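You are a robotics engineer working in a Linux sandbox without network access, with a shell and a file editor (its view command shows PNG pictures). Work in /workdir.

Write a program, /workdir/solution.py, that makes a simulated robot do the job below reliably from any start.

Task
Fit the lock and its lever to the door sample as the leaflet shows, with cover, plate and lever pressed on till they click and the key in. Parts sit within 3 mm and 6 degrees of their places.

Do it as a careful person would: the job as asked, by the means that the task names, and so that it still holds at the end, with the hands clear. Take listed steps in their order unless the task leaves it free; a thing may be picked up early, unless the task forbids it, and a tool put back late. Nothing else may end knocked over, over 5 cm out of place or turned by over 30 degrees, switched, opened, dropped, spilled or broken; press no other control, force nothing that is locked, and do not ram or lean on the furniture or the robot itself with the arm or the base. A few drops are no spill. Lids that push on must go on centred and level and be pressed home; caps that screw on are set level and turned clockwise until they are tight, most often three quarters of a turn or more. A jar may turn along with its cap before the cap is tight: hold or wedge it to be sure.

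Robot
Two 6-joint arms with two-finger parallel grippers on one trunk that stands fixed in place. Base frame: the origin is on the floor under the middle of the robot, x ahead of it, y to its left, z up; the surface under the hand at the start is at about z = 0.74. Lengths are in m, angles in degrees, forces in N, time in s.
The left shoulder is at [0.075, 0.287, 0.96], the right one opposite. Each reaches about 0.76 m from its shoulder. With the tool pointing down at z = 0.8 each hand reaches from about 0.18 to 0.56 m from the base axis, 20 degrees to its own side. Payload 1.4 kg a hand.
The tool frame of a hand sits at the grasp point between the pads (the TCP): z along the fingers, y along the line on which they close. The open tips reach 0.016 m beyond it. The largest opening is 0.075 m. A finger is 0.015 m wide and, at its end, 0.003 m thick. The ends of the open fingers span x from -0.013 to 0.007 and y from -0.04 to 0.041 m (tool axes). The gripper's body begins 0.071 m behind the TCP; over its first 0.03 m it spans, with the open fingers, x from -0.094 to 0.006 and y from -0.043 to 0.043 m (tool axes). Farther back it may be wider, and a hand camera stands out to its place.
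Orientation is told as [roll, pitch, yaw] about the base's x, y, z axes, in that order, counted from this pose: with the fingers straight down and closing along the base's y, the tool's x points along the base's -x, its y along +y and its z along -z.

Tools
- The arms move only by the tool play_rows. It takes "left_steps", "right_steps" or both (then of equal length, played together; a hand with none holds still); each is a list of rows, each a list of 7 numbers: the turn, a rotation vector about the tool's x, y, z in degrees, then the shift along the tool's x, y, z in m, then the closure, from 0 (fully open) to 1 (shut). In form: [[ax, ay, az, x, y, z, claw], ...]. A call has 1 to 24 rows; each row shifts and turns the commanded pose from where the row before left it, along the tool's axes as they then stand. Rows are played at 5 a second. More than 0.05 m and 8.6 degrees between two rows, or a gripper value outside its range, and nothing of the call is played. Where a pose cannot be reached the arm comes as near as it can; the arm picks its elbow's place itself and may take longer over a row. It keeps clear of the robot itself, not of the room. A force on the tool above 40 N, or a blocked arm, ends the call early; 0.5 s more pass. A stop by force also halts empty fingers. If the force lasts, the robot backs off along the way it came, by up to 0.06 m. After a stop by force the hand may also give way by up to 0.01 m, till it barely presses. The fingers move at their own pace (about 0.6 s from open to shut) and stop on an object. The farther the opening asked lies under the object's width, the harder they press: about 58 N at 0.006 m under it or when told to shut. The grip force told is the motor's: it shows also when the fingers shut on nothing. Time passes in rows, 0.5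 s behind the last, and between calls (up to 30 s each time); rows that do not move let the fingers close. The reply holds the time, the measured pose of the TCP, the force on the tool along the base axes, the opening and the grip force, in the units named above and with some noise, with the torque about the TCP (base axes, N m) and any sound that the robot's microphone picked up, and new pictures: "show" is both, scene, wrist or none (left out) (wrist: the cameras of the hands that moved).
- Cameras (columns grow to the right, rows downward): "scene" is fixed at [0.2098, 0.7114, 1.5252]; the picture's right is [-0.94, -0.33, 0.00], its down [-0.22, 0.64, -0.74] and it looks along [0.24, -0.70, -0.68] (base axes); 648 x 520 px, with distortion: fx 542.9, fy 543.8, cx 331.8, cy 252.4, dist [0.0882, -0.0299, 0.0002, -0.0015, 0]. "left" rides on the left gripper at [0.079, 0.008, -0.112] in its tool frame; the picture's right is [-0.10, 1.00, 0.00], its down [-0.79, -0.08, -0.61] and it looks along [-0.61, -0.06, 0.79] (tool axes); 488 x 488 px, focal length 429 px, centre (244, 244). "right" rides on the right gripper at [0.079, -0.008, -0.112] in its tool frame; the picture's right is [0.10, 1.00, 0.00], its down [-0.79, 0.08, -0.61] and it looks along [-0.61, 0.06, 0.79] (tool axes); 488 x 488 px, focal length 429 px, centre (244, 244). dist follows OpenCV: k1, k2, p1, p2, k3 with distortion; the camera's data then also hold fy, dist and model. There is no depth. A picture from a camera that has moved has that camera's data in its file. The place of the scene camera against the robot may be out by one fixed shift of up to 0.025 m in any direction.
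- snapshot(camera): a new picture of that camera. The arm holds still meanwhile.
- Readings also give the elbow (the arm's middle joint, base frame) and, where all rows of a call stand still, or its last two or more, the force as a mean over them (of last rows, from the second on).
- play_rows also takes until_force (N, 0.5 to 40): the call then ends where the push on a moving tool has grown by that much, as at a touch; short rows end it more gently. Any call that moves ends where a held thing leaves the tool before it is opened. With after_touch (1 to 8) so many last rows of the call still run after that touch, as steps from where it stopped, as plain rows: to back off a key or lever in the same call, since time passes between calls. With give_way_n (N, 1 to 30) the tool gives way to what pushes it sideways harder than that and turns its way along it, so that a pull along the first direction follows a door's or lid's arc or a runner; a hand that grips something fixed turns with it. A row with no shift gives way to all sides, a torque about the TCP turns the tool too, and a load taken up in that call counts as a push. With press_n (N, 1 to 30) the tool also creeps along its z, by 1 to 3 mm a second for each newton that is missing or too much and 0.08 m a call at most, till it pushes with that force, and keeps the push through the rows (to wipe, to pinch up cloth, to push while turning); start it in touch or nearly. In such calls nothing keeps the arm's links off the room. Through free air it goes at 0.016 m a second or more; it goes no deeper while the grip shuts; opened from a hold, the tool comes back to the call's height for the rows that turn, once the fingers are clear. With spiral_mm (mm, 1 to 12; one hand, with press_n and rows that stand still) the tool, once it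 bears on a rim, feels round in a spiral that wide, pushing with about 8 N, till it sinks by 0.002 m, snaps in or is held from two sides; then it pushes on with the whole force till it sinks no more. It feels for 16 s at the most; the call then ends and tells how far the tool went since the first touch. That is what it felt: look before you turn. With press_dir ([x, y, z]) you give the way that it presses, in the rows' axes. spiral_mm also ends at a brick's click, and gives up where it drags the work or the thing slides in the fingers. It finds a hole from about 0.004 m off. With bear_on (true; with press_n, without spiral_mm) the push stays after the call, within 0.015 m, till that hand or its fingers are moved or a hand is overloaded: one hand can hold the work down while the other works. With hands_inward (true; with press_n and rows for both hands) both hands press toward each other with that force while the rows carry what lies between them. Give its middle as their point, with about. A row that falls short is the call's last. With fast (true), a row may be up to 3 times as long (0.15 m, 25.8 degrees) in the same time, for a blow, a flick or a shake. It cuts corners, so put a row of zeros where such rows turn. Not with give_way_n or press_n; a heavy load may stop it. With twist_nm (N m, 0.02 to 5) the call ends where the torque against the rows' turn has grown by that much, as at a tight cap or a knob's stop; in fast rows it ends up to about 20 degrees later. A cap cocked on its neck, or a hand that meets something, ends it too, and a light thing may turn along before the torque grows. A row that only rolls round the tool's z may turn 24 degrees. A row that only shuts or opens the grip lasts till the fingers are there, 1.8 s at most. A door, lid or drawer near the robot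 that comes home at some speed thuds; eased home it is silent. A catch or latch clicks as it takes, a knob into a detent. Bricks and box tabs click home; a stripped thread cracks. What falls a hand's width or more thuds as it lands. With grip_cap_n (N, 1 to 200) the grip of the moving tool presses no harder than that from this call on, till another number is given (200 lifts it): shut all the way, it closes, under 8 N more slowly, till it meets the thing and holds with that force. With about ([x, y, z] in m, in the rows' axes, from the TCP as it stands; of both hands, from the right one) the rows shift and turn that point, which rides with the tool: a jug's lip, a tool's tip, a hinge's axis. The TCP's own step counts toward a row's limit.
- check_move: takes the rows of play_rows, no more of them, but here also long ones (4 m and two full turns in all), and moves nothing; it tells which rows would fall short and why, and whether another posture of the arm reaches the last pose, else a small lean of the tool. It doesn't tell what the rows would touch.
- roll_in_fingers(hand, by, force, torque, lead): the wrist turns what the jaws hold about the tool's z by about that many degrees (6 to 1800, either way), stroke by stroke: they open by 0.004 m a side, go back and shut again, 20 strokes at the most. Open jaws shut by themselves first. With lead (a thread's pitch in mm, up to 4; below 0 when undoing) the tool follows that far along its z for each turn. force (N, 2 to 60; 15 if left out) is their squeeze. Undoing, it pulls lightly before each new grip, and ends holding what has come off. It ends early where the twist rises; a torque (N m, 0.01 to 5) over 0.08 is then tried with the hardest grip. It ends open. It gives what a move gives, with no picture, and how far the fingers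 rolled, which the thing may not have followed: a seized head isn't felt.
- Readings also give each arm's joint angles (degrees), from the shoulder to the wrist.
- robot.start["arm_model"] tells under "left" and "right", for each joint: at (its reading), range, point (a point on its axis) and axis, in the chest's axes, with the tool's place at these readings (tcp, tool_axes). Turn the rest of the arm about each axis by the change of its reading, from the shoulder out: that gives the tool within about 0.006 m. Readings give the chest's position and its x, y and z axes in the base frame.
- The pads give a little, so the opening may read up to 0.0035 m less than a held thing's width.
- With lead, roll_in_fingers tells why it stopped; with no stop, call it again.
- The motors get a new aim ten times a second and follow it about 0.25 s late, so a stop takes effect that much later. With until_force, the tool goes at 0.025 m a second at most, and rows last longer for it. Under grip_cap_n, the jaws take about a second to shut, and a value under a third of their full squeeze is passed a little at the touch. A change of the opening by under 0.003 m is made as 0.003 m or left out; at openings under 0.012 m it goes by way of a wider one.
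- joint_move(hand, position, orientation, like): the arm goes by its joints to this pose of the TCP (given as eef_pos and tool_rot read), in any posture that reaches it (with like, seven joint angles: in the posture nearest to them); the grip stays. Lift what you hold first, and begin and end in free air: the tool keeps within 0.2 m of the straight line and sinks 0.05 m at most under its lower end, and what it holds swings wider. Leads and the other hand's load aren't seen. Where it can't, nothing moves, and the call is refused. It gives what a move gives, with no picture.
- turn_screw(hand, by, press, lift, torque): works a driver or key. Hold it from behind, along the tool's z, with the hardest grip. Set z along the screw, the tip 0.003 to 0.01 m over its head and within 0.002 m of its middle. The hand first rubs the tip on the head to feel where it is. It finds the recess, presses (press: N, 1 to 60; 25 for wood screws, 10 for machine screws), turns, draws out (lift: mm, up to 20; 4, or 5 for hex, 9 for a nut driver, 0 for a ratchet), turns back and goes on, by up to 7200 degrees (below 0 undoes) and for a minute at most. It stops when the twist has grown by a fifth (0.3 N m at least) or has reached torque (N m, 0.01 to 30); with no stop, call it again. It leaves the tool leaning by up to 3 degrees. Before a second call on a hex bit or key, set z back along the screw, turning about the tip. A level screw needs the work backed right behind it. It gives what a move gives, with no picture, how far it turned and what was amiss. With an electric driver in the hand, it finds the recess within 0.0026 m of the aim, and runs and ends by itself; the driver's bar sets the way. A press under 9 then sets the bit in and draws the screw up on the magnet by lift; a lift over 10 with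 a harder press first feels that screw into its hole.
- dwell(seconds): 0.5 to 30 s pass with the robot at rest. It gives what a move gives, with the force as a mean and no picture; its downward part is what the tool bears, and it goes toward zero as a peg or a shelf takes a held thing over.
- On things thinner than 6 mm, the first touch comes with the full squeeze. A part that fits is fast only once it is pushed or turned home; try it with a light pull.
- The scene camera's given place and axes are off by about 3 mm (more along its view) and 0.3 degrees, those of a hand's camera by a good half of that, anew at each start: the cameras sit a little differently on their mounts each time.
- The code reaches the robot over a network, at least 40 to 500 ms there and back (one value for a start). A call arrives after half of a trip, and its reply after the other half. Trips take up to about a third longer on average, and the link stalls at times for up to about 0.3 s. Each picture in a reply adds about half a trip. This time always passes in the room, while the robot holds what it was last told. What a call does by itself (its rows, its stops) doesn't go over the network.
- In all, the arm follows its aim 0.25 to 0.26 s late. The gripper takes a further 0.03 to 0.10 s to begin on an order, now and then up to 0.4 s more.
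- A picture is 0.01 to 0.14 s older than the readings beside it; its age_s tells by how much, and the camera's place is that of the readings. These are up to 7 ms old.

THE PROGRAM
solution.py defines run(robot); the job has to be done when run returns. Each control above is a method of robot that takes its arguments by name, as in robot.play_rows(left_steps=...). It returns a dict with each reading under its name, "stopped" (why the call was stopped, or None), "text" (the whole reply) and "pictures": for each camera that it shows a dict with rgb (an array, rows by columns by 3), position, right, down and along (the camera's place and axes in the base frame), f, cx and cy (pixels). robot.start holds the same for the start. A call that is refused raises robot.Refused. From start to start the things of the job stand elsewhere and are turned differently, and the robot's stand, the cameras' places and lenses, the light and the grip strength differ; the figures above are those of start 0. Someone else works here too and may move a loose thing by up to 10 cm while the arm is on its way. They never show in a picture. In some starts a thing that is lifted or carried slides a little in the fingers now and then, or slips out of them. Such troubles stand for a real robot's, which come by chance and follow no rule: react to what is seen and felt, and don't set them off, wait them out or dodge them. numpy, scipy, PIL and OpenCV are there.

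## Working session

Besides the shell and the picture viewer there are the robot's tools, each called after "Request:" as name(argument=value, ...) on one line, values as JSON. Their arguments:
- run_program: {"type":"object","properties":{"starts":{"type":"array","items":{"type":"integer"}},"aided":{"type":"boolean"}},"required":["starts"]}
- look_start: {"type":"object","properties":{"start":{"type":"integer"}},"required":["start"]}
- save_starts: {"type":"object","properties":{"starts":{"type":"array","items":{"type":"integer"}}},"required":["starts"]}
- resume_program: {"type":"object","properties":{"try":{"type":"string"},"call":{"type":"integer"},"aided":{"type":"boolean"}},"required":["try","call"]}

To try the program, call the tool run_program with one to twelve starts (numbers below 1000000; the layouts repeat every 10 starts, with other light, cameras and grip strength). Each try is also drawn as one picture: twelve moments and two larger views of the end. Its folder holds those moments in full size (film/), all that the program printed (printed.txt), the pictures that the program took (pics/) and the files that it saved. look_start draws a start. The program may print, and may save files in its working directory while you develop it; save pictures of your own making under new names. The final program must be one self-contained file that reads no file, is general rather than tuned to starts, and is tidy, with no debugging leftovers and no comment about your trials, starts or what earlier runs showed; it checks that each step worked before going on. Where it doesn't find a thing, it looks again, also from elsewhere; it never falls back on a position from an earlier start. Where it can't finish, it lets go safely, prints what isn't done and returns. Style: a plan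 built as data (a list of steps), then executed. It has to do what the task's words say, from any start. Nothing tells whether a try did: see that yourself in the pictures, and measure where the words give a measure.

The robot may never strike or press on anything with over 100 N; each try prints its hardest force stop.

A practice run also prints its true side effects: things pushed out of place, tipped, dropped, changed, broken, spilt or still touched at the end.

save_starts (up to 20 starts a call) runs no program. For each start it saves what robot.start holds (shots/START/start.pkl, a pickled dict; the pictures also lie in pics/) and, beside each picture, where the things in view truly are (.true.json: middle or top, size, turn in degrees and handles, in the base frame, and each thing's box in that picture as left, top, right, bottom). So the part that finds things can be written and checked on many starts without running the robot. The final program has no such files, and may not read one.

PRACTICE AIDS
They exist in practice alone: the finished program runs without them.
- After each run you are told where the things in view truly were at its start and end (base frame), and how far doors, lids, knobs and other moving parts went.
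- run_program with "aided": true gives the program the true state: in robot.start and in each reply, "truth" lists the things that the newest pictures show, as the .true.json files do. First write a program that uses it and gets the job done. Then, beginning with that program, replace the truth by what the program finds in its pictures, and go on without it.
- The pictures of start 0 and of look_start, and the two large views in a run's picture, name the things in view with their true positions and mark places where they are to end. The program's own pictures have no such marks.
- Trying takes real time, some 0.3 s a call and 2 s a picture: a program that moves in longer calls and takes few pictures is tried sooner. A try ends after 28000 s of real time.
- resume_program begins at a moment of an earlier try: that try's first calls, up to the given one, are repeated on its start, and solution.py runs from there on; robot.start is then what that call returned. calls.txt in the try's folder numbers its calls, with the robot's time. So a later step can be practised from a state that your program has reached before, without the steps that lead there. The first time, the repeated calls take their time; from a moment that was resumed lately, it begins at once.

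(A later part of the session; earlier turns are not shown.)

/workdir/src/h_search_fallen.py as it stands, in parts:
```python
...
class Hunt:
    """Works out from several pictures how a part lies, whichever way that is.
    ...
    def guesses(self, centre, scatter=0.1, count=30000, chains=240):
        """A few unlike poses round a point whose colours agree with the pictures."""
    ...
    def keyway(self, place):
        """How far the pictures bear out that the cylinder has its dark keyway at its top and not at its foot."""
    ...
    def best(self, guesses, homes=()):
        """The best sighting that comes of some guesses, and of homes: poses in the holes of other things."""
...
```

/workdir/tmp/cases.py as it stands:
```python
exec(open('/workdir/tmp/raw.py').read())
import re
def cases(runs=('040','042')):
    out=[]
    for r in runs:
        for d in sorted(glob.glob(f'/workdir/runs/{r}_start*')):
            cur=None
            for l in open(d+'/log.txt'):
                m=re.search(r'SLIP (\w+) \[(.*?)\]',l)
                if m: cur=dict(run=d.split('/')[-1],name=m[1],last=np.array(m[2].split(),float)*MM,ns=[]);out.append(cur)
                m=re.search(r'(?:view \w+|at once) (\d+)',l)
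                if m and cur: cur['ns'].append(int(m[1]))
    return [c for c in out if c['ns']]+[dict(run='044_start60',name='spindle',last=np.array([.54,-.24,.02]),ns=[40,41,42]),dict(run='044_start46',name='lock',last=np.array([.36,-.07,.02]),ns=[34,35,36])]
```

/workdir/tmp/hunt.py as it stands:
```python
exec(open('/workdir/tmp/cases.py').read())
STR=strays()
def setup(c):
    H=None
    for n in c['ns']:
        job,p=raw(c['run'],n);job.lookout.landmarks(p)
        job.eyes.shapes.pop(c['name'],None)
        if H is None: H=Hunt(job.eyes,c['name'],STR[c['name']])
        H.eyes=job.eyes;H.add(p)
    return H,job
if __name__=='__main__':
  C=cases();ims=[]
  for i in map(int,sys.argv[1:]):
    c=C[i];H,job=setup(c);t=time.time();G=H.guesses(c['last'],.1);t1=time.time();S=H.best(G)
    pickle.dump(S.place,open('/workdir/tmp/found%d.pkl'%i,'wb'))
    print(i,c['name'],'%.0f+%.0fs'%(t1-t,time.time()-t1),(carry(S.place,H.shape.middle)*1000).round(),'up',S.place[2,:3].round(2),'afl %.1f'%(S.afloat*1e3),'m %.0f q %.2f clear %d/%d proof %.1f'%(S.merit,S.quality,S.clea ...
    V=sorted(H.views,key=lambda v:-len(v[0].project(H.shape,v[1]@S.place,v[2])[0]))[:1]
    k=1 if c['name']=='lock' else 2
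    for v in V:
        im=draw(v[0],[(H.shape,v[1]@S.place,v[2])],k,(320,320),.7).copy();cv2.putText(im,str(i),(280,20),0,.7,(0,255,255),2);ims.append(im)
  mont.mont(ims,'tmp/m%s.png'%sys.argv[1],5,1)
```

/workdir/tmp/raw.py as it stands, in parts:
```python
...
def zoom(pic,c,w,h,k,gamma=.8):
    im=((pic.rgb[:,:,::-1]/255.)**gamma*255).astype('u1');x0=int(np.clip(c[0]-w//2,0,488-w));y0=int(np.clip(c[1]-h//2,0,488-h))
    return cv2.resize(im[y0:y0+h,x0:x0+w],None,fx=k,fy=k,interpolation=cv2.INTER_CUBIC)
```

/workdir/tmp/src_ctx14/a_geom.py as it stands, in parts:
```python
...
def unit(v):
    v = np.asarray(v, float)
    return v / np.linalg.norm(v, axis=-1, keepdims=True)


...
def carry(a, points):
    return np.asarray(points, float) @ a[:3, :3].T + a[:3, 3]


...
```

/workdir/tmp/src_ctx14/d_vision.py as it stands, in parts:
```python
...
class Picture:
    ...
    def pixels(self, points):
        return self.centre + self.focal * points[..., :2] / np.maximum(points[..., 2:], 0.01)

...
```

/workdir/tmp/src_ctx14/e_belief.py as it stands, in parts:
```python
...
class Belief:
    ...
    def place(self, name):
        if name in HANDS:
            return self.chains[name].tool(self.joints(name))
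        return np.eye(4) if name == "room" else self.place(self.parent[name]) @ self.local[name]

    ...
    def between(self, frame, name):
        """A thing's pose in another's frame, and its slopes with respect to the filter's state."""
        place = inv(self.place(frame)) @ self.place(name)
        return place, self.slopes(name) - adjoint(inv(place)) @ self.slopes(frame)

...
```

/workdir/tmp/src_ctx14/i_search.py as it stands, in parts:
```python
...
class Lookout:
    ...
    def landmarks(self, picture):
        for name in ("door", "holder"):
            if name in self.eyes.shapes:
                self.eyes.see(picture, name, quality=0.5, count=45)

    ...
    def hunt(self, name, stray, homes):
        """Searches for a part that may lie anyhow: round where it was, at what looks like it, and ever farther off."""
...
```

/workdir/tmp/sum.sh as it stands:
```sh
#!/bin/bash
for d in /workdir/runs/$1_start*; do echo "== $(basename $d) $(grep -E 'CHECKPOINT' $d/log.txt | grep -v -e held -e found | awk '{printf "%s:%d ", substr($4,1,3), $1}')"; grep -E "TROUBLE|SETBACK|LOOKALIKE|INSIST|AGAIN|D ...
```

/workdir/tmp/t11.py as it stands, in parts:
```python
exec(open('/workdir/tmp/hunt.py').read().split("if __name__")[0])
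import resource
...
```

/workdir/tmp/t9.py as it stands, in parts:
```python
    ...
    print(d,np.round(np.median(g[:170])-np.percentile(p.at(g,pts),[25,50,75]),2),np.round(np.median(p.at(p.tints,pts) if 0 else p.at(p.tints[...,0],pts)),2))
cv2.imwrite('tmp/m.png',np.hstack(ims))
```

Request:
run_program(starts=[114,115,116,117,118,119,120,121,122,123,124,125])

```text
start 114: the program ran to its end; ended at 555 s after 317 calls; force stops 0; side effects: none; picture: runs/063_start114/film.png
truly, at the start (base frame, m): mortise lock middle [0.532, 0.235, 0.771], turned -80.0 degrees; lock cylinder middle [0.661, -0.349, 0.774], turned -145.0 degrees; square spindle middle [0.398, -0.302, 0.791], turned -100.0 degrees; handle rose middle [0.464, -0.329, 0.769], turned -100.0 degrees; door key middle [0.375, -0.436, 0.772], turned -100.0 degrees; rose cover middle [0.4, 0.372, 0.745], turned -54.0 degrees; keyhole plate middle [0.396, 0.229, 0.744], turned -138.0 degrees; door lever middle [0.49, -0.455, 0.798], turned -100.0 degrees; fittings holder middle [0.425, -0.383, 0.768], turned -100.0 degrees; lock rest middle [0.542, 0.236, 0.752], turned -80.0 degrees
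truly, at the end (base frame, m): mortise lock middle [0.559, -0.055, 0.786], turned -90.0 degrees; lock cylinder middle [0.58, -0.105, 0.786], turned -89.0 degrees; square spindle middle [0.58, -0.025, 0.798], turned -90.0 degrees; door key middle [0.58, -0.098, 0.822], turned -90.0 degrees; rose cover middle [0.58, -0.025, 0.812], turned -161.0 degrees; keyhole plate middle [0.58, -0.105, 0.812], turned -89.0 degrees; door lever middle [0.636, -0.025, 0.846], turned -90.0 degrees; fittings holder middle [0.425, -0.383, 0.768], turned -100.0 degrees; drain grate middle [0.481, 0.485, 0.76], turned -90.0 degrees; lock rest middle [0.545, 0.237, 0.752], turned -80.0 degrees; dip tube middle [0.585, 0.482, 0.761], turned -90.0 degrees

start 115: the program ran to its end; ended at 462 s after 118 calls; force stops 0; side effects: none; picture: runs/063_start115/film.png
truly, at the start (base frame, m): mortise lock middle [0.653, 0.222, 0.771], turned -105.0 degrees; lock cylinder middle [0.393, -0.405, 0.774], turned 8.0 degrees; square spindle middle [0.497, -0.378, 0.791], turned -69.0 degrees; handle rose middle [0.567, -0.366, 0.769], turned -69.0 degrees; door key middle [0.546, -0.503, 0.772], turned -69.0 degrees; rose cover middle [0.465, 0.17, 0.745], turned -71.0 degrees; keyhole plate middle [0.365, 0.09, 0.744], turned -72.0 degrees; door lever middle [0.654, -0.461, 0.798], turned -69.0 degrees; fittings holder middle [0.561, -0.433, 0.768], turned -69.0 degrees
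truly, at the end (base frame, m): mortise lock middle [0.686, 0.213, 0.772], turned -102.0 degrees; lock cylinder middle [0.393, -0.405, 0.774], turned 8.0 degrees; square spindle middle [0.497, -0.378, 0.791], turned -69.0 degrees; handle rose middle [0.567, -0.366, 0.769], turned -69.0 degrees; door key middle [0.546, -0.503, 0.772], turned -69.0 degrees; rose cover middle [0.465, 0.17, 0.745], turned -71.0 degrees; keyhole plate middle [0.365, 0.09, 0.744], turned -72.0 degrees; door lever middle [0.654, -0.461, 0.798], turned -69.0 degrees; drain grate middle [0.431, 0.485, 0.76], turned -90.0 degrees; grate rest middle [0.431, 0.485, 0.749], turned -90.0 degrees; dip tube middle [0.535, 0.482, 0.761], turned -90.0 degrees; drain frame middle [0.435, 0.615, 0.76], turned -90.0 degrees; fittings holder middle [0.561, -0.433, 0.768], turned -69.0 degrees; trap cup middle [0.542, 0.565, 0.772], turned -90.0 degrees

start 116: the program ran to its end; ended at 593 s after 306 calls; force stops 0; side effects: none; picture: runs/063_start116/film.png
truly, at the start (base frame, m): mortise lock middle [0.589, 0.288, 0.771], turned -108.0 degrees; lock cylinder middle [0.559, -0.255, 0.774], turned 136.0 degrees; square spindle middle [0.29, -0.372, 0.791], turned -62.0 degrees; handle rose middle [0.359, -0.352, 0.769], turned -62.0 degrees; rose cover middle [0.39, 0.169, 0.745], turned -144.0 degrees; keyhole plate middle [0.293, -0.012, 0.744], turned -53.0 degrees; door lever middle [0.457, -0.436, 0.798], turned -62.0 degrees; fittings holder middle [0.361, -0.419, 0.768], turned -62.0 degrees
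truly, at the end (base frame, m): mortise lock middle [0.51, -0.055, 0.786], turned -90.0 degrees; keyhole plate middle [0.53, -0.105, 0.812], turned -90.0 degrees; door lever middle [0.586, -0.025, 0.846], turned -90.0 degrees; fittings holder middle [0.361, -0.419, 0.768], turned -62.0 degrees; drain grate middle [0.431, 0.485, 0.76], turned -90.0 degrees; grate rest middle [0.431, 0.485, 0.749], turned -90.0 degrees; dip tube middle [0.535, 0.482, 0.761], turned -90.0 degrees; drain frame middle [0.435, 0.615, 0.76], turned -90.0 degrees

start 117: the program ran to its end; ended at 570 s after 301 calls; force stops 0; side effects: none; picture: runs/063_start117/film.png
truly, at the start (base frame, m): mortise lock middle [0.597, 0.229, 0.771], turned -115.0 degrees; lock cylinder middle [0.347, -0.343, 0.774], turned -41.0 degrees; square spindle middle [0.46, -0.303, 0.791], turned -93.0 degrees; handle rose middle [0.529, -0.322, 0.769], turned -93.0 degrees; door key middle [0.453, -0.438, 0.772], turned -93.0 degrees; rose cover middle [0.411, -0.081, 0.745], turned 86.0 degrees; keyhole plate middle [0.449, 0.173, 0.744], turned -23.0 degrees; door lever middle [0.57, -0.444, 0.798], turned -93.0 degrees; fittings holder middle [0.496, -0.38, 0.768], turned -93.0 degrees; lock rest middle [0.605, 0.225, 0.752], turned -115.0 degrees
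truly, at the end (base frame, m): mortise lock middle [0.509, -0.105, 0.786], turned -90.0 degrees; lock cylinder middle [0.53, -0.155, 0.786], turned -90.0 degrees; door key middle [0.529, -0.147, 0.822], turned -90.0 degrees; rose cover middle [0.53, -0.075, 0.812], turned 87.0 degrees; keyhole plate middle [0.53, -0.155, 0.812], turned -90.0 degrees; door lever middle [0.586, -0.075, 0.846], turned -90.0 degrees; drain grate middle [0.431, 0.435, 0.76], turned -90.0 degrees; grate rest middle [0.431, 0.435, 0.749], turned -90.0 degrees; fittings holder middle [0.496, -0.38, 0.768], turned -93.0 degrees; drain frame middle [0.435, 0.565, 0.76], turned -90.0 degrees; dip tube middle [0.535, 0.432, 0.761], turned -90.0 degrees

start 118: the program ran to its end; ended at 528 s after 146 calls; force stops 0; side effects: none; picture: runs/063_start118/film.png
truly, at the start (base frame, m): mortise lock middle [0.615, 0.307, 0.771], turned -64.0 degrees; lock cylinder middle [0.403, -0.002, 0.774], turned -40.0 degrees; square spindle middle [0.405, -0.216, 0.791], turned -98.0 degrees; handle rose middle [0.473, -0.24, 0.769], turned -98.0 degrees; door key middle [0.387, -0.35, 0.772], turned -98.0 degrees; keyhole plate middle [0.403, 0.068, 0.744], turned -110.0 degrees; door lever middle [0.503, -0.366, 0.798], turned -98.0 degrees; fittings holder middle [0.435, -0.296, 0.768], turned -98.0 degrees
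truly, at the end (base frame, m): mortise lock middle [0.615, 0.307, 0.771], turned -64.0 degrees; lock cylinder middle [0.285, -0.066, 0.747], turned -113.0 degrees; square spindle middle [0.405, -0.216, 0.791], turned -98.0 degrees; handle rose middle [0.473, -0.24, 0.769], turned -98.0 degrees; door key middle [0.387, -0.35, 0.772], turned -98.0 degrees; rose cover middle [0.47, 0.435, 0.745], turned 52.0 degrees; keyhole plate middle [0.403, 0.068, 0.744], turned -110.0 degrees; door lever middle [0.503, -0.366, 0.798], turned -98.0 degrees; fittings holder middle [0.435, -0.296, 0.768], turned -98.0 degrees; drain grate middle [0.481, 0.535, 0.76], turned -90.0 degrees; grate rest middle [0.481, 0.535, 0.749], turned -90.0 degrees

start 119: the program ran to its end; ended at 585 s after 322 calls; force stops 0; side effects: none; picture: runs/063_start119/film.png
truly, at the start (base frame, m): mortise lock middle [0.617, 0.296, 0.771], turned -73.0 degrees; lock cylinder middle [0.466, -0.273, 0.774], turned 47.0 degrees; square spindle middle [0.42, -0.342, 0.791], turned -94.0 degrees; handle rose middle [0.489, -0.362, 0.769], turned -94.0 degrees; door key middle [0.411, -0.476, 0.772], turned -94.0 degrees; rose cover middle [0.346, 0.144, 0.745], turned -120.0 degrees; keyhole plate middle [0.362, 0.005, 0.744], turned -51.0 degrees; door lever middle [0.527, -0.485, 0.798], turned -94.0 degrees; fittings holder middle [0.455, -0.419, 0.768], turned -94.0 degrees
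truly, at the end (base frame, m): mortise lock middle [0.509, -0.055, 0.786], turned -90.0 degrees; lock cylinder middle [0.53, -0.105, 0.786], turned -90.0 degrees; door key middle [0.53, -0.097, 0.822], turned -89.0 degrees; rose cover middle [0.53, -0.025, 0.812], turned -166.0 degrees; keyhole plate middle [0.53, -0.105, 0.812], turned -90.0 degrees; door lever middle [0.586, -0.025, 0.846], turned -90.0 degrees; drain grate middle [0.431, 0.485, 0.76], turned -90.0 degrees; fittings holder middle [0.455, -0.419, 0.768], turned -94.0 degrees; grate rest middle [0.431, 0.485, 0.749], turned -90.0 degrees; dip tube middle [0.535, 0.482, 0.761], turned -90.0 degrees

start 120: the program ran to its end; ended at 613 s after 348 calls; force stops 0; side effects: none; picture: runs/063_start120/film.png
truly, at the start (base frame, m): mortise lock middle [0.563, 0.301, 0.771], turned -96.0 degrees; lock cylinder middle [0.273, -0.304, 0.774], turned 177.0 degrees; square spindle middle [0.561, -0.259, 0.791], turned -92.0 degrees; handle rose middle [0.631, -0.276, 0.769], turned -92.0 degrees; door key middle [0.558, -0.394, 0.772], turned -92.0 degrees; rose cover middle [0.426, 0.177, 0.745], turned -34.0 degrees; keyhole plate middle [0.38, 0.016, 0.744], turned 170.0 degrees; door lever middle [0.675, -0.398, 0.798], turned -92.0 degrees
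truly, at the end (base frame, m): mortise lock middle [0.509, -0.055, 0.786], turned -90.0 degrees; handle rose middle [0.53, -0.025, 0.806], turned -90.0 degrees; rose cover middle [0.53, -0.025, 0.812], turned -35.0 degrees; keyhole plate middle [0.53, -0.105, 0.812], turned -90.0 degrees; door lever middle [0.586, -0.025, 0.846], turned -90.0 degrees; drain grate middle [0.431, 0.485, 0.76], turned -90.0 degrees; grate rest middle [0.431, 0.485, 0.749], turned -90.0 degrees; dip tube middle [0.535, 0.482, 0.761], turned -90.0 degrees; lock rest middle [0.575, 0.3, 0.752], turned -95.0 degrees

start 121: the program ran to its end; ended at 628 s after 337 calls; force stops 0; side effects: none; picture: runs/063_start121/film.png
truly, at the start (base frame, m): mortise lock middle [0.623, 0.281, 0.771], turned -62.0 degrees; lock cylinder middle [0.251, -0.301, 0.774], turned -180.0 degrees; square spindle middle [0.43, -0.368, 0.791], turned -65.0 degrees; handle rose middle [0.5, -0.352, 0.769], turned -65.0 degrees; door key middle [0.487, -0.49, 0.772], turned -65.0 degrees; rose cover middle [0.338, -0.006, 0.745], turned 15.0 degrees; keyhole plate middle [0.376, 0.243, 0.744], turned 157.0 degrees; door lever middle [0.593, -0.441, 0.798], turned -65.0 degrees; fittings holder middle [0.498, -0.419, 0.768], turned -65.0 degrees
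truly, at the end (base frame, m): mortise lock middle [0.509, -0.055, 0.786], turned -90.0 degrees; lock cylinder middle [0.53, -0.105, 0.786], turned -90.0 degrees; door key middle [0.53, -0.098, 0.822], turned -90.0 degrees; rose cover middle [0.53, -0.025, 0.812], turned -13.0 degrees; keyhole plate middle [0.53, -0.105, 0.812], turned -90.0 degrees; door lever middle [0.586, -0.025, 0.846], turned -90.0 degrees; drain grate middle [0.431, 0.485, 0.76], turned -90.0 degrees; grate rest middle [0.431, 0.485, 0.749], turned -90.0 degrees; fittings holder middle [0.498, -0.419, 0.768], turned -65.0 degrees; dip tube middle [0.535, 0.482, 0.761], turned -90.0 degrees

start 122: the program ran to its end; ended at 746 s after 390 calls; force stops 0; side effects: none; picture: runs/063_start122/film.png
truly, at the start (base frame, m): mortise lock middle [0.456, 0.195, 0.771], turned -84.0 degrees; lock cylinder middle [0.672, -0.51, 0.774], turned 144.0 degrees; square spindle middle [0.379, -0.382, 0.791], turned -72.0 degrees; handle rose middle [0.45, -0.374, 0.769], turned -72.0 degrees; door key middle [0.421, -0.51, 0.772], turned -72.0 degrees; rose cover middle [0.571, 0.201, 0.745], turned -119.0 degrees; keyhole plate middle [0.354, -0.073, 0.744], turned 92.0 degrees; door lever middle [0.532, -0.473, 0.798], turned -72.0 degrees; fittings holder middle [0.44, -0.44, 0.768], turned -72.0 degrees; lock rest middle [0.466, 0.196, 0.752], turned -84.0 degrees
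truly, at the end (base frame, m): mortise lock middle [0.509, -0.105, 0.786], turned -90.0 degrees; lock cylinder middle [0.53, -0.155, 0.786], turned -90.0 degrees; square spindle middle [0.53, -0.075, 0.798], turned -90.0 degrees; door key middle [0.53, -0.147, 0.822], turned -90.0 degrees; rose cover middle [0.53, -0.075, 0.812], turned -146.0 degrees; keyhole plate middle [0.53, -0.155, 0.812], turned -90.0 degrees; door lever middle [0.586, -0.075, 0.846], turned -90.0 degrees; drain grate middle [0.431, 0.435, 0.76], turned -90.0 degrees; fittings holder middle [0.44, -0.44, 0.768], turned -72.0 degrees; drain frame middle [0.435, 0.565, 0.76], turned -90.0 degrees; lock rest middle [0.466, 0.196, 0.752], turned -84.0 degrees; dip tube middle [0.535, 0.432, 0.761], turned -90.0 degrees; trap cup middle [0.542, 0.515, 0.772], turned -90.0 degrees

start 123: the program ran to its end; ended at 687 s after 347 calls; force stops 0; side effects: none; picture: runs/063_start123/film.png
truly, at the start (base frame, m): mortise lock middle [0.61, 0.215, 0.771], turned -94.0 degrees; lock cylinder middle [0.596, -0.238, 0.774], turned -128.0 degrees; square spindle middle [0.437, -0.283, 0.791], turned -88.0 degrees; handle rose middle [0.507, -0.295, 0.769], turned -88.0 degrees; door key middle [0.441, -0.418, 0.772], turned -88.0 degrees; rose cover middle [0.458, 0.278, 0.745], turned 146.0 degrees; keyhole plate middle [0.344, -0.101, 0.744], turned -118.0 degrees; door lever middle [0.558, -0.414, 0.798], turned -88.0 degrees; fittings holder middle [0.479, -0.356, 0.768], turned -88.0 degrees; lock rest middle [0.62, 0.215, 0.752], turned -94.0 degrees
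truly, at the end (base frame, m): mortise lock middle [0.509, -0.056, 0.786], turned -90.0 degrees; lock cylinder middle [0.53, -0.106, 0.786], turned -90.0 degrees; square spindle middle [0.529, -0.026, 0.798], turned -90.0 degrees; handle rose middle [0.53, -0.025, 0.806], turned -90.0 degrees; door key middle [0.53, -0.098, 0.822], turned -90.0 degrees; rose cover middle [0.53, -0.025, 0.812], turned 107.0 degrees; keyhole plate middle [0.53, -0.105, 0.812], turned -90.0 degrees; door lever middle [0.586, -0.025, 0.846], turned -90.0 degrees; drain grate middle [0.431, 0.485, 0.76], turned -90.0 degrees; grate rest middle [0.431, 0.485, 0.749], turned -90.0 degrees; fittings holder middle [0.479, -0.357, 0.768], turned -88.0 degrees; drain frame middle [0.435, 0.615, 0.76], turned -90.0 degrees

start 124: the program ran to its end; ended at 810 s after 437 calls; force stops 0; side effects: none; picture: runs/063_start124/film.png
truly, at the start (base frame, m): mortise lock middle [0.532, 0.235, 0.771], turned -80.0 degrees; lock cylinder middle [0.661, -0.349, 0.774], turned -145.0 degrees; square spindle middle [0.398, -0.302, 0.791], turned -100.0 degrees; handle rose middle [0.464, -0.329, 0.769], turned -100.0 degrees; door key middle [0.375, -0.436, 0.772], turned -100.0 degrees; rose cover middle [0.4, 0.372, 0.745], turned -54.0 degrees; keyhole plate middle [0.396, 0.229, 0.744], turned -138.0 degrees; door lever middle [0.49, -0.455, 0.798], turned -100.0 degrees; fittings holder middle [0.425, -0.383, 0.768], turned -100.0 degrees; lock rest middle [0.542, 0.236, 0.752], turned -80.0 degrees
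truly, at the end (base frame, m): mortise lock middle [0.56, -0.055, 0.786], turned -90.0 degrees; lock cylinder middle [0.58, -0.105, 0.786], turned -90.0 degrees; square spindle middle [0.58, -0.025, 0.798], turned -90.0 degrees; handle rose middle [0.58, -0.025, 0.806], turned -90.0 degrees; door key middle [0.58, -0.097, 0.822], turned -90.0 degrees; rose cover middle [0.58, -0.025, 0.812], turned -130.0 degrees; keyhole plate middle [0.58, -0.105, 0.812], turned -90.0 degrees; door lever middle [0.636, -0.025, 0.846], turned -90.0 degrees; fittings holder middle [0.425, -0.383, 0.768], turned -100.0 degrees; drain grate middle [0.481, 0.485, 0.76], turned -90.0 degrees; grate rest middle [0.481, 0.485, 0.749], turned -90.0 degrees; drain frame middle [0.485, 0.615, 0.76], turned -90.0 degrees; lock rest middle [0.556, 0.238, 0.752], turned -78.0 degrees; dip tube middle [0.585, 0.482, 0.761], turned -90.0 degrees

start 125: the program ran to its end; ended at 639 s after 364 calls; force stops 0; side effects: none; picture: runs/063_start125/film.png
truly, at the start (base frame, m): mortise lock middle [0.653, 0.222, 0.771], turned -105.0 degrees; lock cylinder middle [0.393, -0.405, 0.774], turned 8.0 degrees; square spindle middle [0.496, -0.378, 0.791], turned -69.0 degrees; handle rose middle [0.567, -0.366, 0.769], turned -69.0 degrees; door key middle [0.545, -0.504, 0.772], turned -69.0 degrees; rose cover middle [0.465, 0.17, 0.745], turned -71.0 degrees; keyhole plate middle [0.365, 0.09, 0.744], turned -72.0 degrees; door lever middle [0.654, -0.461, 0.798], turned -69.0 degrees; fittings holder middle [0.561, -0.433, 0.768], turned -69.0 degrees
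truly, at the end (base frame, m): mortise lock middle [0.509, -0.055, 0.786], turned -90.0 degrees; lock cylinder middle [0.53, -0.105, 0.786], turned -90.0 degrees; square spindle middle [0.529, -0.025, 0.798], turned -94.0 degrees; handle rose middle [0.53, -0.025, 0.806], turned -90.0 degrees; door key middle [0.53, -0.097, 0.822], turned -90.0 degrees; rose cover middle [0.53, -0.025, 0.812], turned -100.0 degrees; keyhole plate middle [0.53, -0.105, 0.812], turned -90.0 degrees; door lever middle [0.586, -0.029, 0.846], turned -94.0 degrees; drain grate middle [0.431, 0.485, 0.76], turned -90.0 degrees; grate rest middle [0.431, 0.485, 0.749], turned -90.0 degrees; dip tube middle [0.535, 0.482, 0.761], turned -90.0 degrees; drain frame middle [0.435, 0.615, 0.76], turned -90.0 degrees; fittings holder middle [0.56, -0.434, 0.768], turned -69.0 degrees; trap cup middle [0.542, 0.565, 0.772], turned -90.0 degrees
```

```bash
cd /workdir; bash tmp/sum.sh 063 14 130
```

```text
== 063_start114 sur:80 loc:142 cyl:204 spi:256 ros:311 cov:376 pla:439 lev:495 key:550 
555.1 DONE
== 063_start115 sur:67 
 92.9 TROUBLE the lock slipped out of the fingers
111.4 HUNT lock [671.2 232.4 17.4] [-5.4 -1. -8.4] merit -30 q 0.44 clear 0 afloat -21.1 proof 1.0 None
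126.3 HUNT lock [691.8 184.7 44.2] [ 4.7 -1.9 -8.6] merit -88 q 0.28 clear 0 afloat -2.5 proof 1.0 None
147.1 HUNT lock [670.5 197.2 7.7] [6.6 0.2 7.5] merit -0 q 0.50 clear 2 afloat -24.3 proof 1.0 None
170.1 HUNT lock [655.2 59.1 68.1] [ 1.2 -5.7 -8.1] merit -12 q 0.41 clear 1 afloat -11.2 proof 1.0 None
196.0 HUNT lock [690.6 17.8 56.1] [ 5.6 2.4 -7.9] merit -23 q 0.37 clear 0 afloat 0.8 proof 1.0 None
210.9 HUNT lock [ 482.3 -104. 121.8] [ 9.3 -2.4 -2.8] merit -12 q 0.35 clear 0 afloat 0.4 proof 1.0 None
231.8 HUNT lock [674.8 271.3 86. ] [-7.1 -5.8 -4. ] merit -115 q 0.26 clear 0 afloat 3.3 proof 1.0 None
255.9 HUNT lock [ 475.5 -237.6 91.1] [-7.5 -0.9 -6.6] merit -86 q 0.29 clear 0 afloat -14.5 proof 1.0 None
285.0 HUNT lock [662.3 225.1 117.3] [1.5 0.1 9.9] merit -102 q 0.19 clear 0 afloat 0.0 proof 1.0 table
314.8 HUNT lock [516.2 518.6 45.1] [-2.8 3.6 -8.9] merit 5 q 0.52 clear 0 afloat -2.9 proof 1.0 None
335.6 HUNT lock [656.9 229.7 119.7] [ 1.2 -0. 9.9] merit -77 q 0.22 clear 0 afloat 0.0 proof 1.0 table
357.1 HUNT lock [658.1 230.1 119.1] [ 0.4 0.1 10. ] merit -89 q 0.27 clear 0 afloat 0.0 proof 1.0 table
384.3 HUNT lock [514.2 562.4 50.5] [ 9.9 -1. 0.5] merit -66 q 0.26 clear 0 afloat -1.3 proof 1.0 None
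== 063_start116 sur:80 loc:163 cyl:238 spi:302 ros:361 cov:415 pla:477 lev:526 key:587 
592.9 DONE
== 063_start117 sur:69 loc:150 cyl:212 spi:268 ros:318 cov:380 pla:438 lev:491 key:565 
569.8 DONE
== 063_start118 sur:79 
108.4 TROUBLE the cylinder slipped out of the fingers
140.9 HUNT cylinder [281. -67.8 7.3] [9.9 1.6 0.1] merit 111 q 0.73 clear 3 afloat -0.2 proof 0.0 None
162.9 HUNT cylinder [281.4 -67.9 6.9] [ 9.9 1.5 -0.1] merit 165 q 0.69 clear 4 afloat -0.7 proof 0.0 None
203.1 HUNT cylinder [280.2 -67.4 6.7] [-9.9 1.3 0. ] merit 239 q 0.70 clear 6 afloat -0.9 proof 0.4 None
231.7 HUNT cylinder [281.6 -67.9 7.1] [ 9.9 1.3 -0.2] merit 266 q 0.70 clear 6 afloat -0.8 proof 0.4 None
265.2 HUNT cylinder [281.6 -68. 7.1] [ 9.9 1.3 -0.2] merit 238 q 0.70 clear 6 afloat -0.8 proof 0.1 None
295.3 HUNT cylinder [281.6 -68. 7. ] [ 9.9 1.3 -0.1] merit 264 q 0.70 clear 6 afloat -0.9 proof 0.4 None
317.7 HUNT cylinder [303.5 -33.7 24.5] [-0.1 8.7 4.9] merit -77 q 0.19 clear 0 afloat -6.0 proof -1.4 None
337.8 HUNT cylinder [ 322.4 -108.5 35.3] [-2.2 5. -8.4] merit -82 q 0.17 clear 0 afloat -1.8 proof -0.4 None
352.6 HUNT cylinder [531.1 85.8 78.4] [-7.2 2.6 -6.4] merit -6 q 0.36 clear 0 afloat -2.4 proof 0.0 None
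374.3 HUNT cylinder [306.6 -91. 32.7] [ 5.5 1.5 -8.2] merit -20 q 0.24 clear 0 afloat 0.1 proof -0.1 None
403.6 HUNT cylinder [315.4 -75.6 16. ] [-7.6 6.4 0.5] merit -15 q 0.22 clear 0 afloat 1.9 proof 0.0 None
427.6 HUNT cylinder [ 331.3 -564.9 35.9] [-3. -2.4 -9.2] merit 0 q 0.00 clear 0 afloat 0.0 proof 1.0 None
441.7 HUNT cylinder [ 302.6 -581.2 34.5] [-4.1 0. -9.1] merit 0 q 0.00 clear 0 afloat 0.0 proof 1.0 None
== 063_start119 sur:81 loc:166 cyl:233 spi:289 ros:337 cov:392 pla:451 lev:516 key:579 
584.4 DONE
== 063_start120 sur:97 loc:176 cyl:235 spi:287 ros:333 cov:430 pla:491 lev:558 key:607 
344.9 TROUBLE the cover is not where it was
496.1 TROUBLE the lever is not where it was
612.8 DONE
== 063_start121 sur:97 loc:166 cyl:231 spi:279 ros:327 cov:386 pla:505 lev:564 key:623 
627.8 DONE
== 063_start122 sur:140 loc:205 cyl:337 spi:384 ros:433 cov:504 pla:638 lev:687 key:741 
232.5 TROUBLE the fingers did not close on the cylinder
259.0 TROUBLE the cylinder slipped out of the fingers
273.2 HUNT cylinder [ 691.1 -489.4 34.7] [-0.1 0. 10. ] merit 195 q 0.68 clear 3 afloat 0.6 proof 1.3 None
538.2 TROUBLE the plate slipped out of the fingers
567.4 HUNT plate [366.2 -87. 4.7] [-0.1 0.1 10. ] merit 193 q 0.79 clear 3 afloat 0.4 proof 1.0 None
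745.6 DONE
== 063_start123 sur:91 loc:167 cyl:234 spi:339 ros:392 cov:497 pla:567 lev:631 key:681 
306.6 AGAIN
410.8 TROUBLE the cover is not where it was
686.9 DONE
== 063_start124 sur:80 loc:312 cyl:372 spi:424 ros:477 cov:644 pla:708 lev:758 key:805 
101.1 TROUBLE the lock slipped out of the fingers
124.1 HUNT lock [541.4 234.7 32.6] [-0.5 -0. 10. ] merit 421 q 0.76 clear 3 afloat 0.8 proof 1.0 None
161.9 TROUBLE the lock slipped out of the fingers
198.7 HUNT lock [416.3 9.9 40.9] [-2. -3.2 -9.2] merit 205 q 0.64 clear 3 afloat -1.4 proof 1.0 None
506.6 TROUBLE the cover slipped out of the fingers
534.1 HUNT cover [439.5 304.1 4.9] [ 0.1 0.1 10. ] merit 153 q 0.82 clear 3 afloat 0.5 proof 1.0 None
552.7 TROUBLE the cover is not where it was
580.6 HUNT cover [462.9 212.1 4.3] [ 0.3 -0.2 10. ] merit 137 q 0.78 clear 3 afloat -0.7 proof 1.0 None
810.0 DONE
== 063_start125 sur:65 loc:134 cyl:235 spi:288 ros:389 cov:447 pla:513 lev:567 key:633 
159.5 TROUBLE the cylinder slipped out of the fingers
182.1 HUNT cylinder [ 383.4 -399.8 33.5] [ 0. 0. 10.] merit 194 q 0.74 clear 3 afloat -0.6 proof 2.3 None
356.9 AGAIN
638.9 DONE
```

```bash
cd /workdir && awk '/held spindle/{f=1} /CHECKPOINT [0-9]+ spindle/{f=0} /held lever/{f=1} /CHECKPOINT [0-9]+ lever/{f=0} f' runs/063_start125/log.txt | grep -v "settle\| door \| holder " | cut -c1-130; for p in spindle lever; do echo $p; for d in runs/05[89]_start* runs/063*; do grep -B2 "CHECKPOINT [0-9]* $p" $d/log.txt | grep " off " | sed 's/.*\] \[//; s/\]//' | awk '{printf "%s ", $3}'; done; echo; done
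```

```text
257.9 CHECKPOINT 120 held spindle
263.0   pic 33 r spindle 0.86/65 s1 [-0.2  0.   0.1 -0.1 -0.4  0.1]
265.0   pic 34 r spindle 0.88/65 s0 [-0.3 -0.   0.1 -0.  -0.1  0. ]
266.9   pic 35 r spindle 0.86/65 s1 [-0.  -0.   0.  -0.  -0.2 -0.3]
269.2   off [-0.2  0.7 54.1] [0.1 0.  0. ]
270.8   off [-4.4 -1.6 48. ] [-0.2  0.8  0.1]
272.4   off [-0.4 -0.3 41.5] [ 0.  0. -0.]
274.7   off [-0.9 -0.2 27.3] [-0.1  0.4 -0.1]
277.0   off [-1.   0.  12.7] [-0.1  0.5 -0.1]
279.1   off [-0.9 -0.1  0.6] [-0.1  0.5 -0. ]
279.1   bear [0.  0.  0.6]
287.0   pic 36 r spindle 0.75/55 s1 [-0.3 -0.1  0.2 -0.  -0.1  0.8]
287.0   off [ 0.  -0.2 -0. ] [-0.  -0.   0.6]
288.8 CALL 139 dwell {'seconds': 0.5} F [0.9, 0.1, -0.4] 
539.4 CHECKPOINT 299 held lever
546.0   pic 69 r lever 0.77/76 s10 [-2.2 -0.2  0.6 -0.2  1.1  1.2]
548.9   pic 70 r lever 0.77/77 s7 [-1.2 -0.1  0.3  0.   0.5 -0.1]
551.5   pic 71 r lever 0.79/77 s2 [-1.  -0.   0.4 -0.1 -0.2 -0.1]
553.8   off [-1.1  1.  28.1] [ 0.   0.1 -0.1]
555.3   off [-2.1 -0.9 23.4] [-0.1  0.4  0.1]
557.5   off [-1.  -1.   9.3] [-0.1  0.2  0. ]
557.5   bear [-0.9 -1.   9.3]
560.5 CALL 313 play_rows {} F [-2.8, -0.9, 6.5] heard: snap
560.5   shove 12
566.1   pic 72 r lever 0.68/151 s5 [ 0.2  0.4  0.5 -0.1  0.4 -3.8]
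566.1   off [0.  0.2 0.6] [-0.1  0.3 -3.7]
567.9 CALL 318 dwell {'seconds': 0.5} F [-0.7, 0.5, -0.5] 
spindle
0.1 0.3 -0.3 -0.2 1.1 -0.1 0.3 2.2 -0.1 2.1 0.2 -0.3 0.2 -0.1 0. 0.2 -1.7 2.4 0. -0. -0.1 0. 0.6 0.1 -0.2 1.8 0.1 0.1 0.6 0.3 0.6 
lever
-0.5 -0.1 -0.3 0.1 -0.3 1. 0.3 -0.1 -0.1 -0.4 -0.4 -0.1 -0.7 0.7 -0.1 -1. 0. -0.3 -0. 0.1 -0.2 0. -0.2 -0.3 -0.4 -0.2 -0.3 -0.4 -3.7 
```

```bash
cd /workdir && grep -A22 "TROUBLE" runs/063_start118/log.txt | awk '$2=="pic"{printf "%s%s ",$3,$4} $2=="HUNT"{print "| HUNT"}' | tr '\n' ' '; cat > tmp/t14.py <<'E'
exec(open('/workdir/tmp/hunt.py').read().split("if __name__")[0])
run,name=sys.argv[1:3];ns=list(range(int(sys.argv[3]),int(sys.argv[4])+1));H=None;ims=[]
for n in ns:
    job,p=raw(run,n);job.lookout.landmarks(p);last=carry(job.belief.between('table',name)[0],STR[name].shape.middle)*(1,1,0);job.eyes.shapes.pop(name,None)
    if H is None: H=Hunt(job.eyes,name,STR[name])
    H.eyes=job.eyes;H.add(p);p.n=n
    if n==ns[4]: S=H.best(H.guesses(last))
print((carry(S.place,H.shape.middle)*1000).round(),S.place[:3,2].round(2),S.quality,S.proof)
V=H.views
for v in V:
    H.views=[v];pl=v[1]@S.place;c=v[0].pixels(carry(pl,[H.shape.middle]))[0]
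    im=cv2.resize(zoom(v[0],c,140,140,1),(280,280),interpolation=cv2.INTER_CUBIC);t=v[0].pixels(pl[:3,3])-np.clip(c-70,0,348).astype(int)
    cv2.circle(im,tuple((t*2).astype(int)),22,(0,255,0),1)
    cv2.putText(im,'%d%s f%.2f p%.2f'%(v[0].n,v[0].hand[0],unit(inv(pl)[:3,3])[2],H.keyway(S.place)),(3,14),0,.5,(0,255,255));ims.append(im)
ims+=[ims[0]*0]*(-len(ims)%4);cv2.imwrite('tmp/m.png',np.vstack([np.hstack(ims[i:i+4]) for i in range(0,len(ims),4)]))
E
n=$(grep -A3 "TROUBLE" runs/063_start118/log.txt | awk '$2=="pic"{print $3; exit}'); echo first $n; python tmp/t14.py 063_start118 cylinder $n $((n+11))
```

```text
14r 15l 16r 16r | HUNT | HUNT 20l | HUNT 22l | HUNT 23r 24l 24l | HUNT 25r 26r | HUNT 27r 27r 28r | HUNT 29r first 14
[281. -68.   7.] [-0.92  0.39 -0.01] 0.6911354861211733 0.0
```

View /workdir/tmp/m.png

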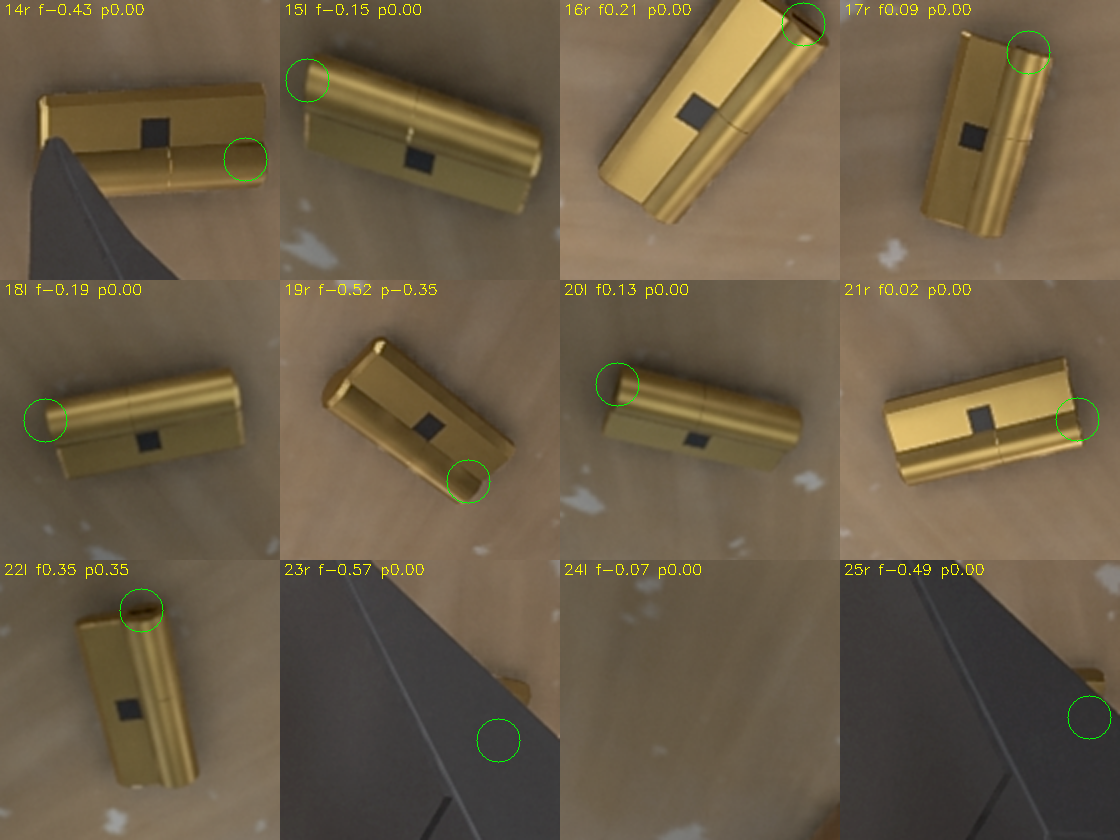

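```bash
cd /workdir; wc -l src/*.py
```

```text
    92 src/a_geom.py
   195 src/b_shape.py
   229 src/c_models.py
   228 src/d_vision.py
   207 src/e_belief.py
   140 src/f_eyes.py
   324 src/g_arms.py
    97 src/h_parts.py
   279 src/h_search_fallen.py
   223 src/i_search.py
   288 src/j_plan.py
   531 src/k_job.py
    29 src/z_main.py
  2862 total
```

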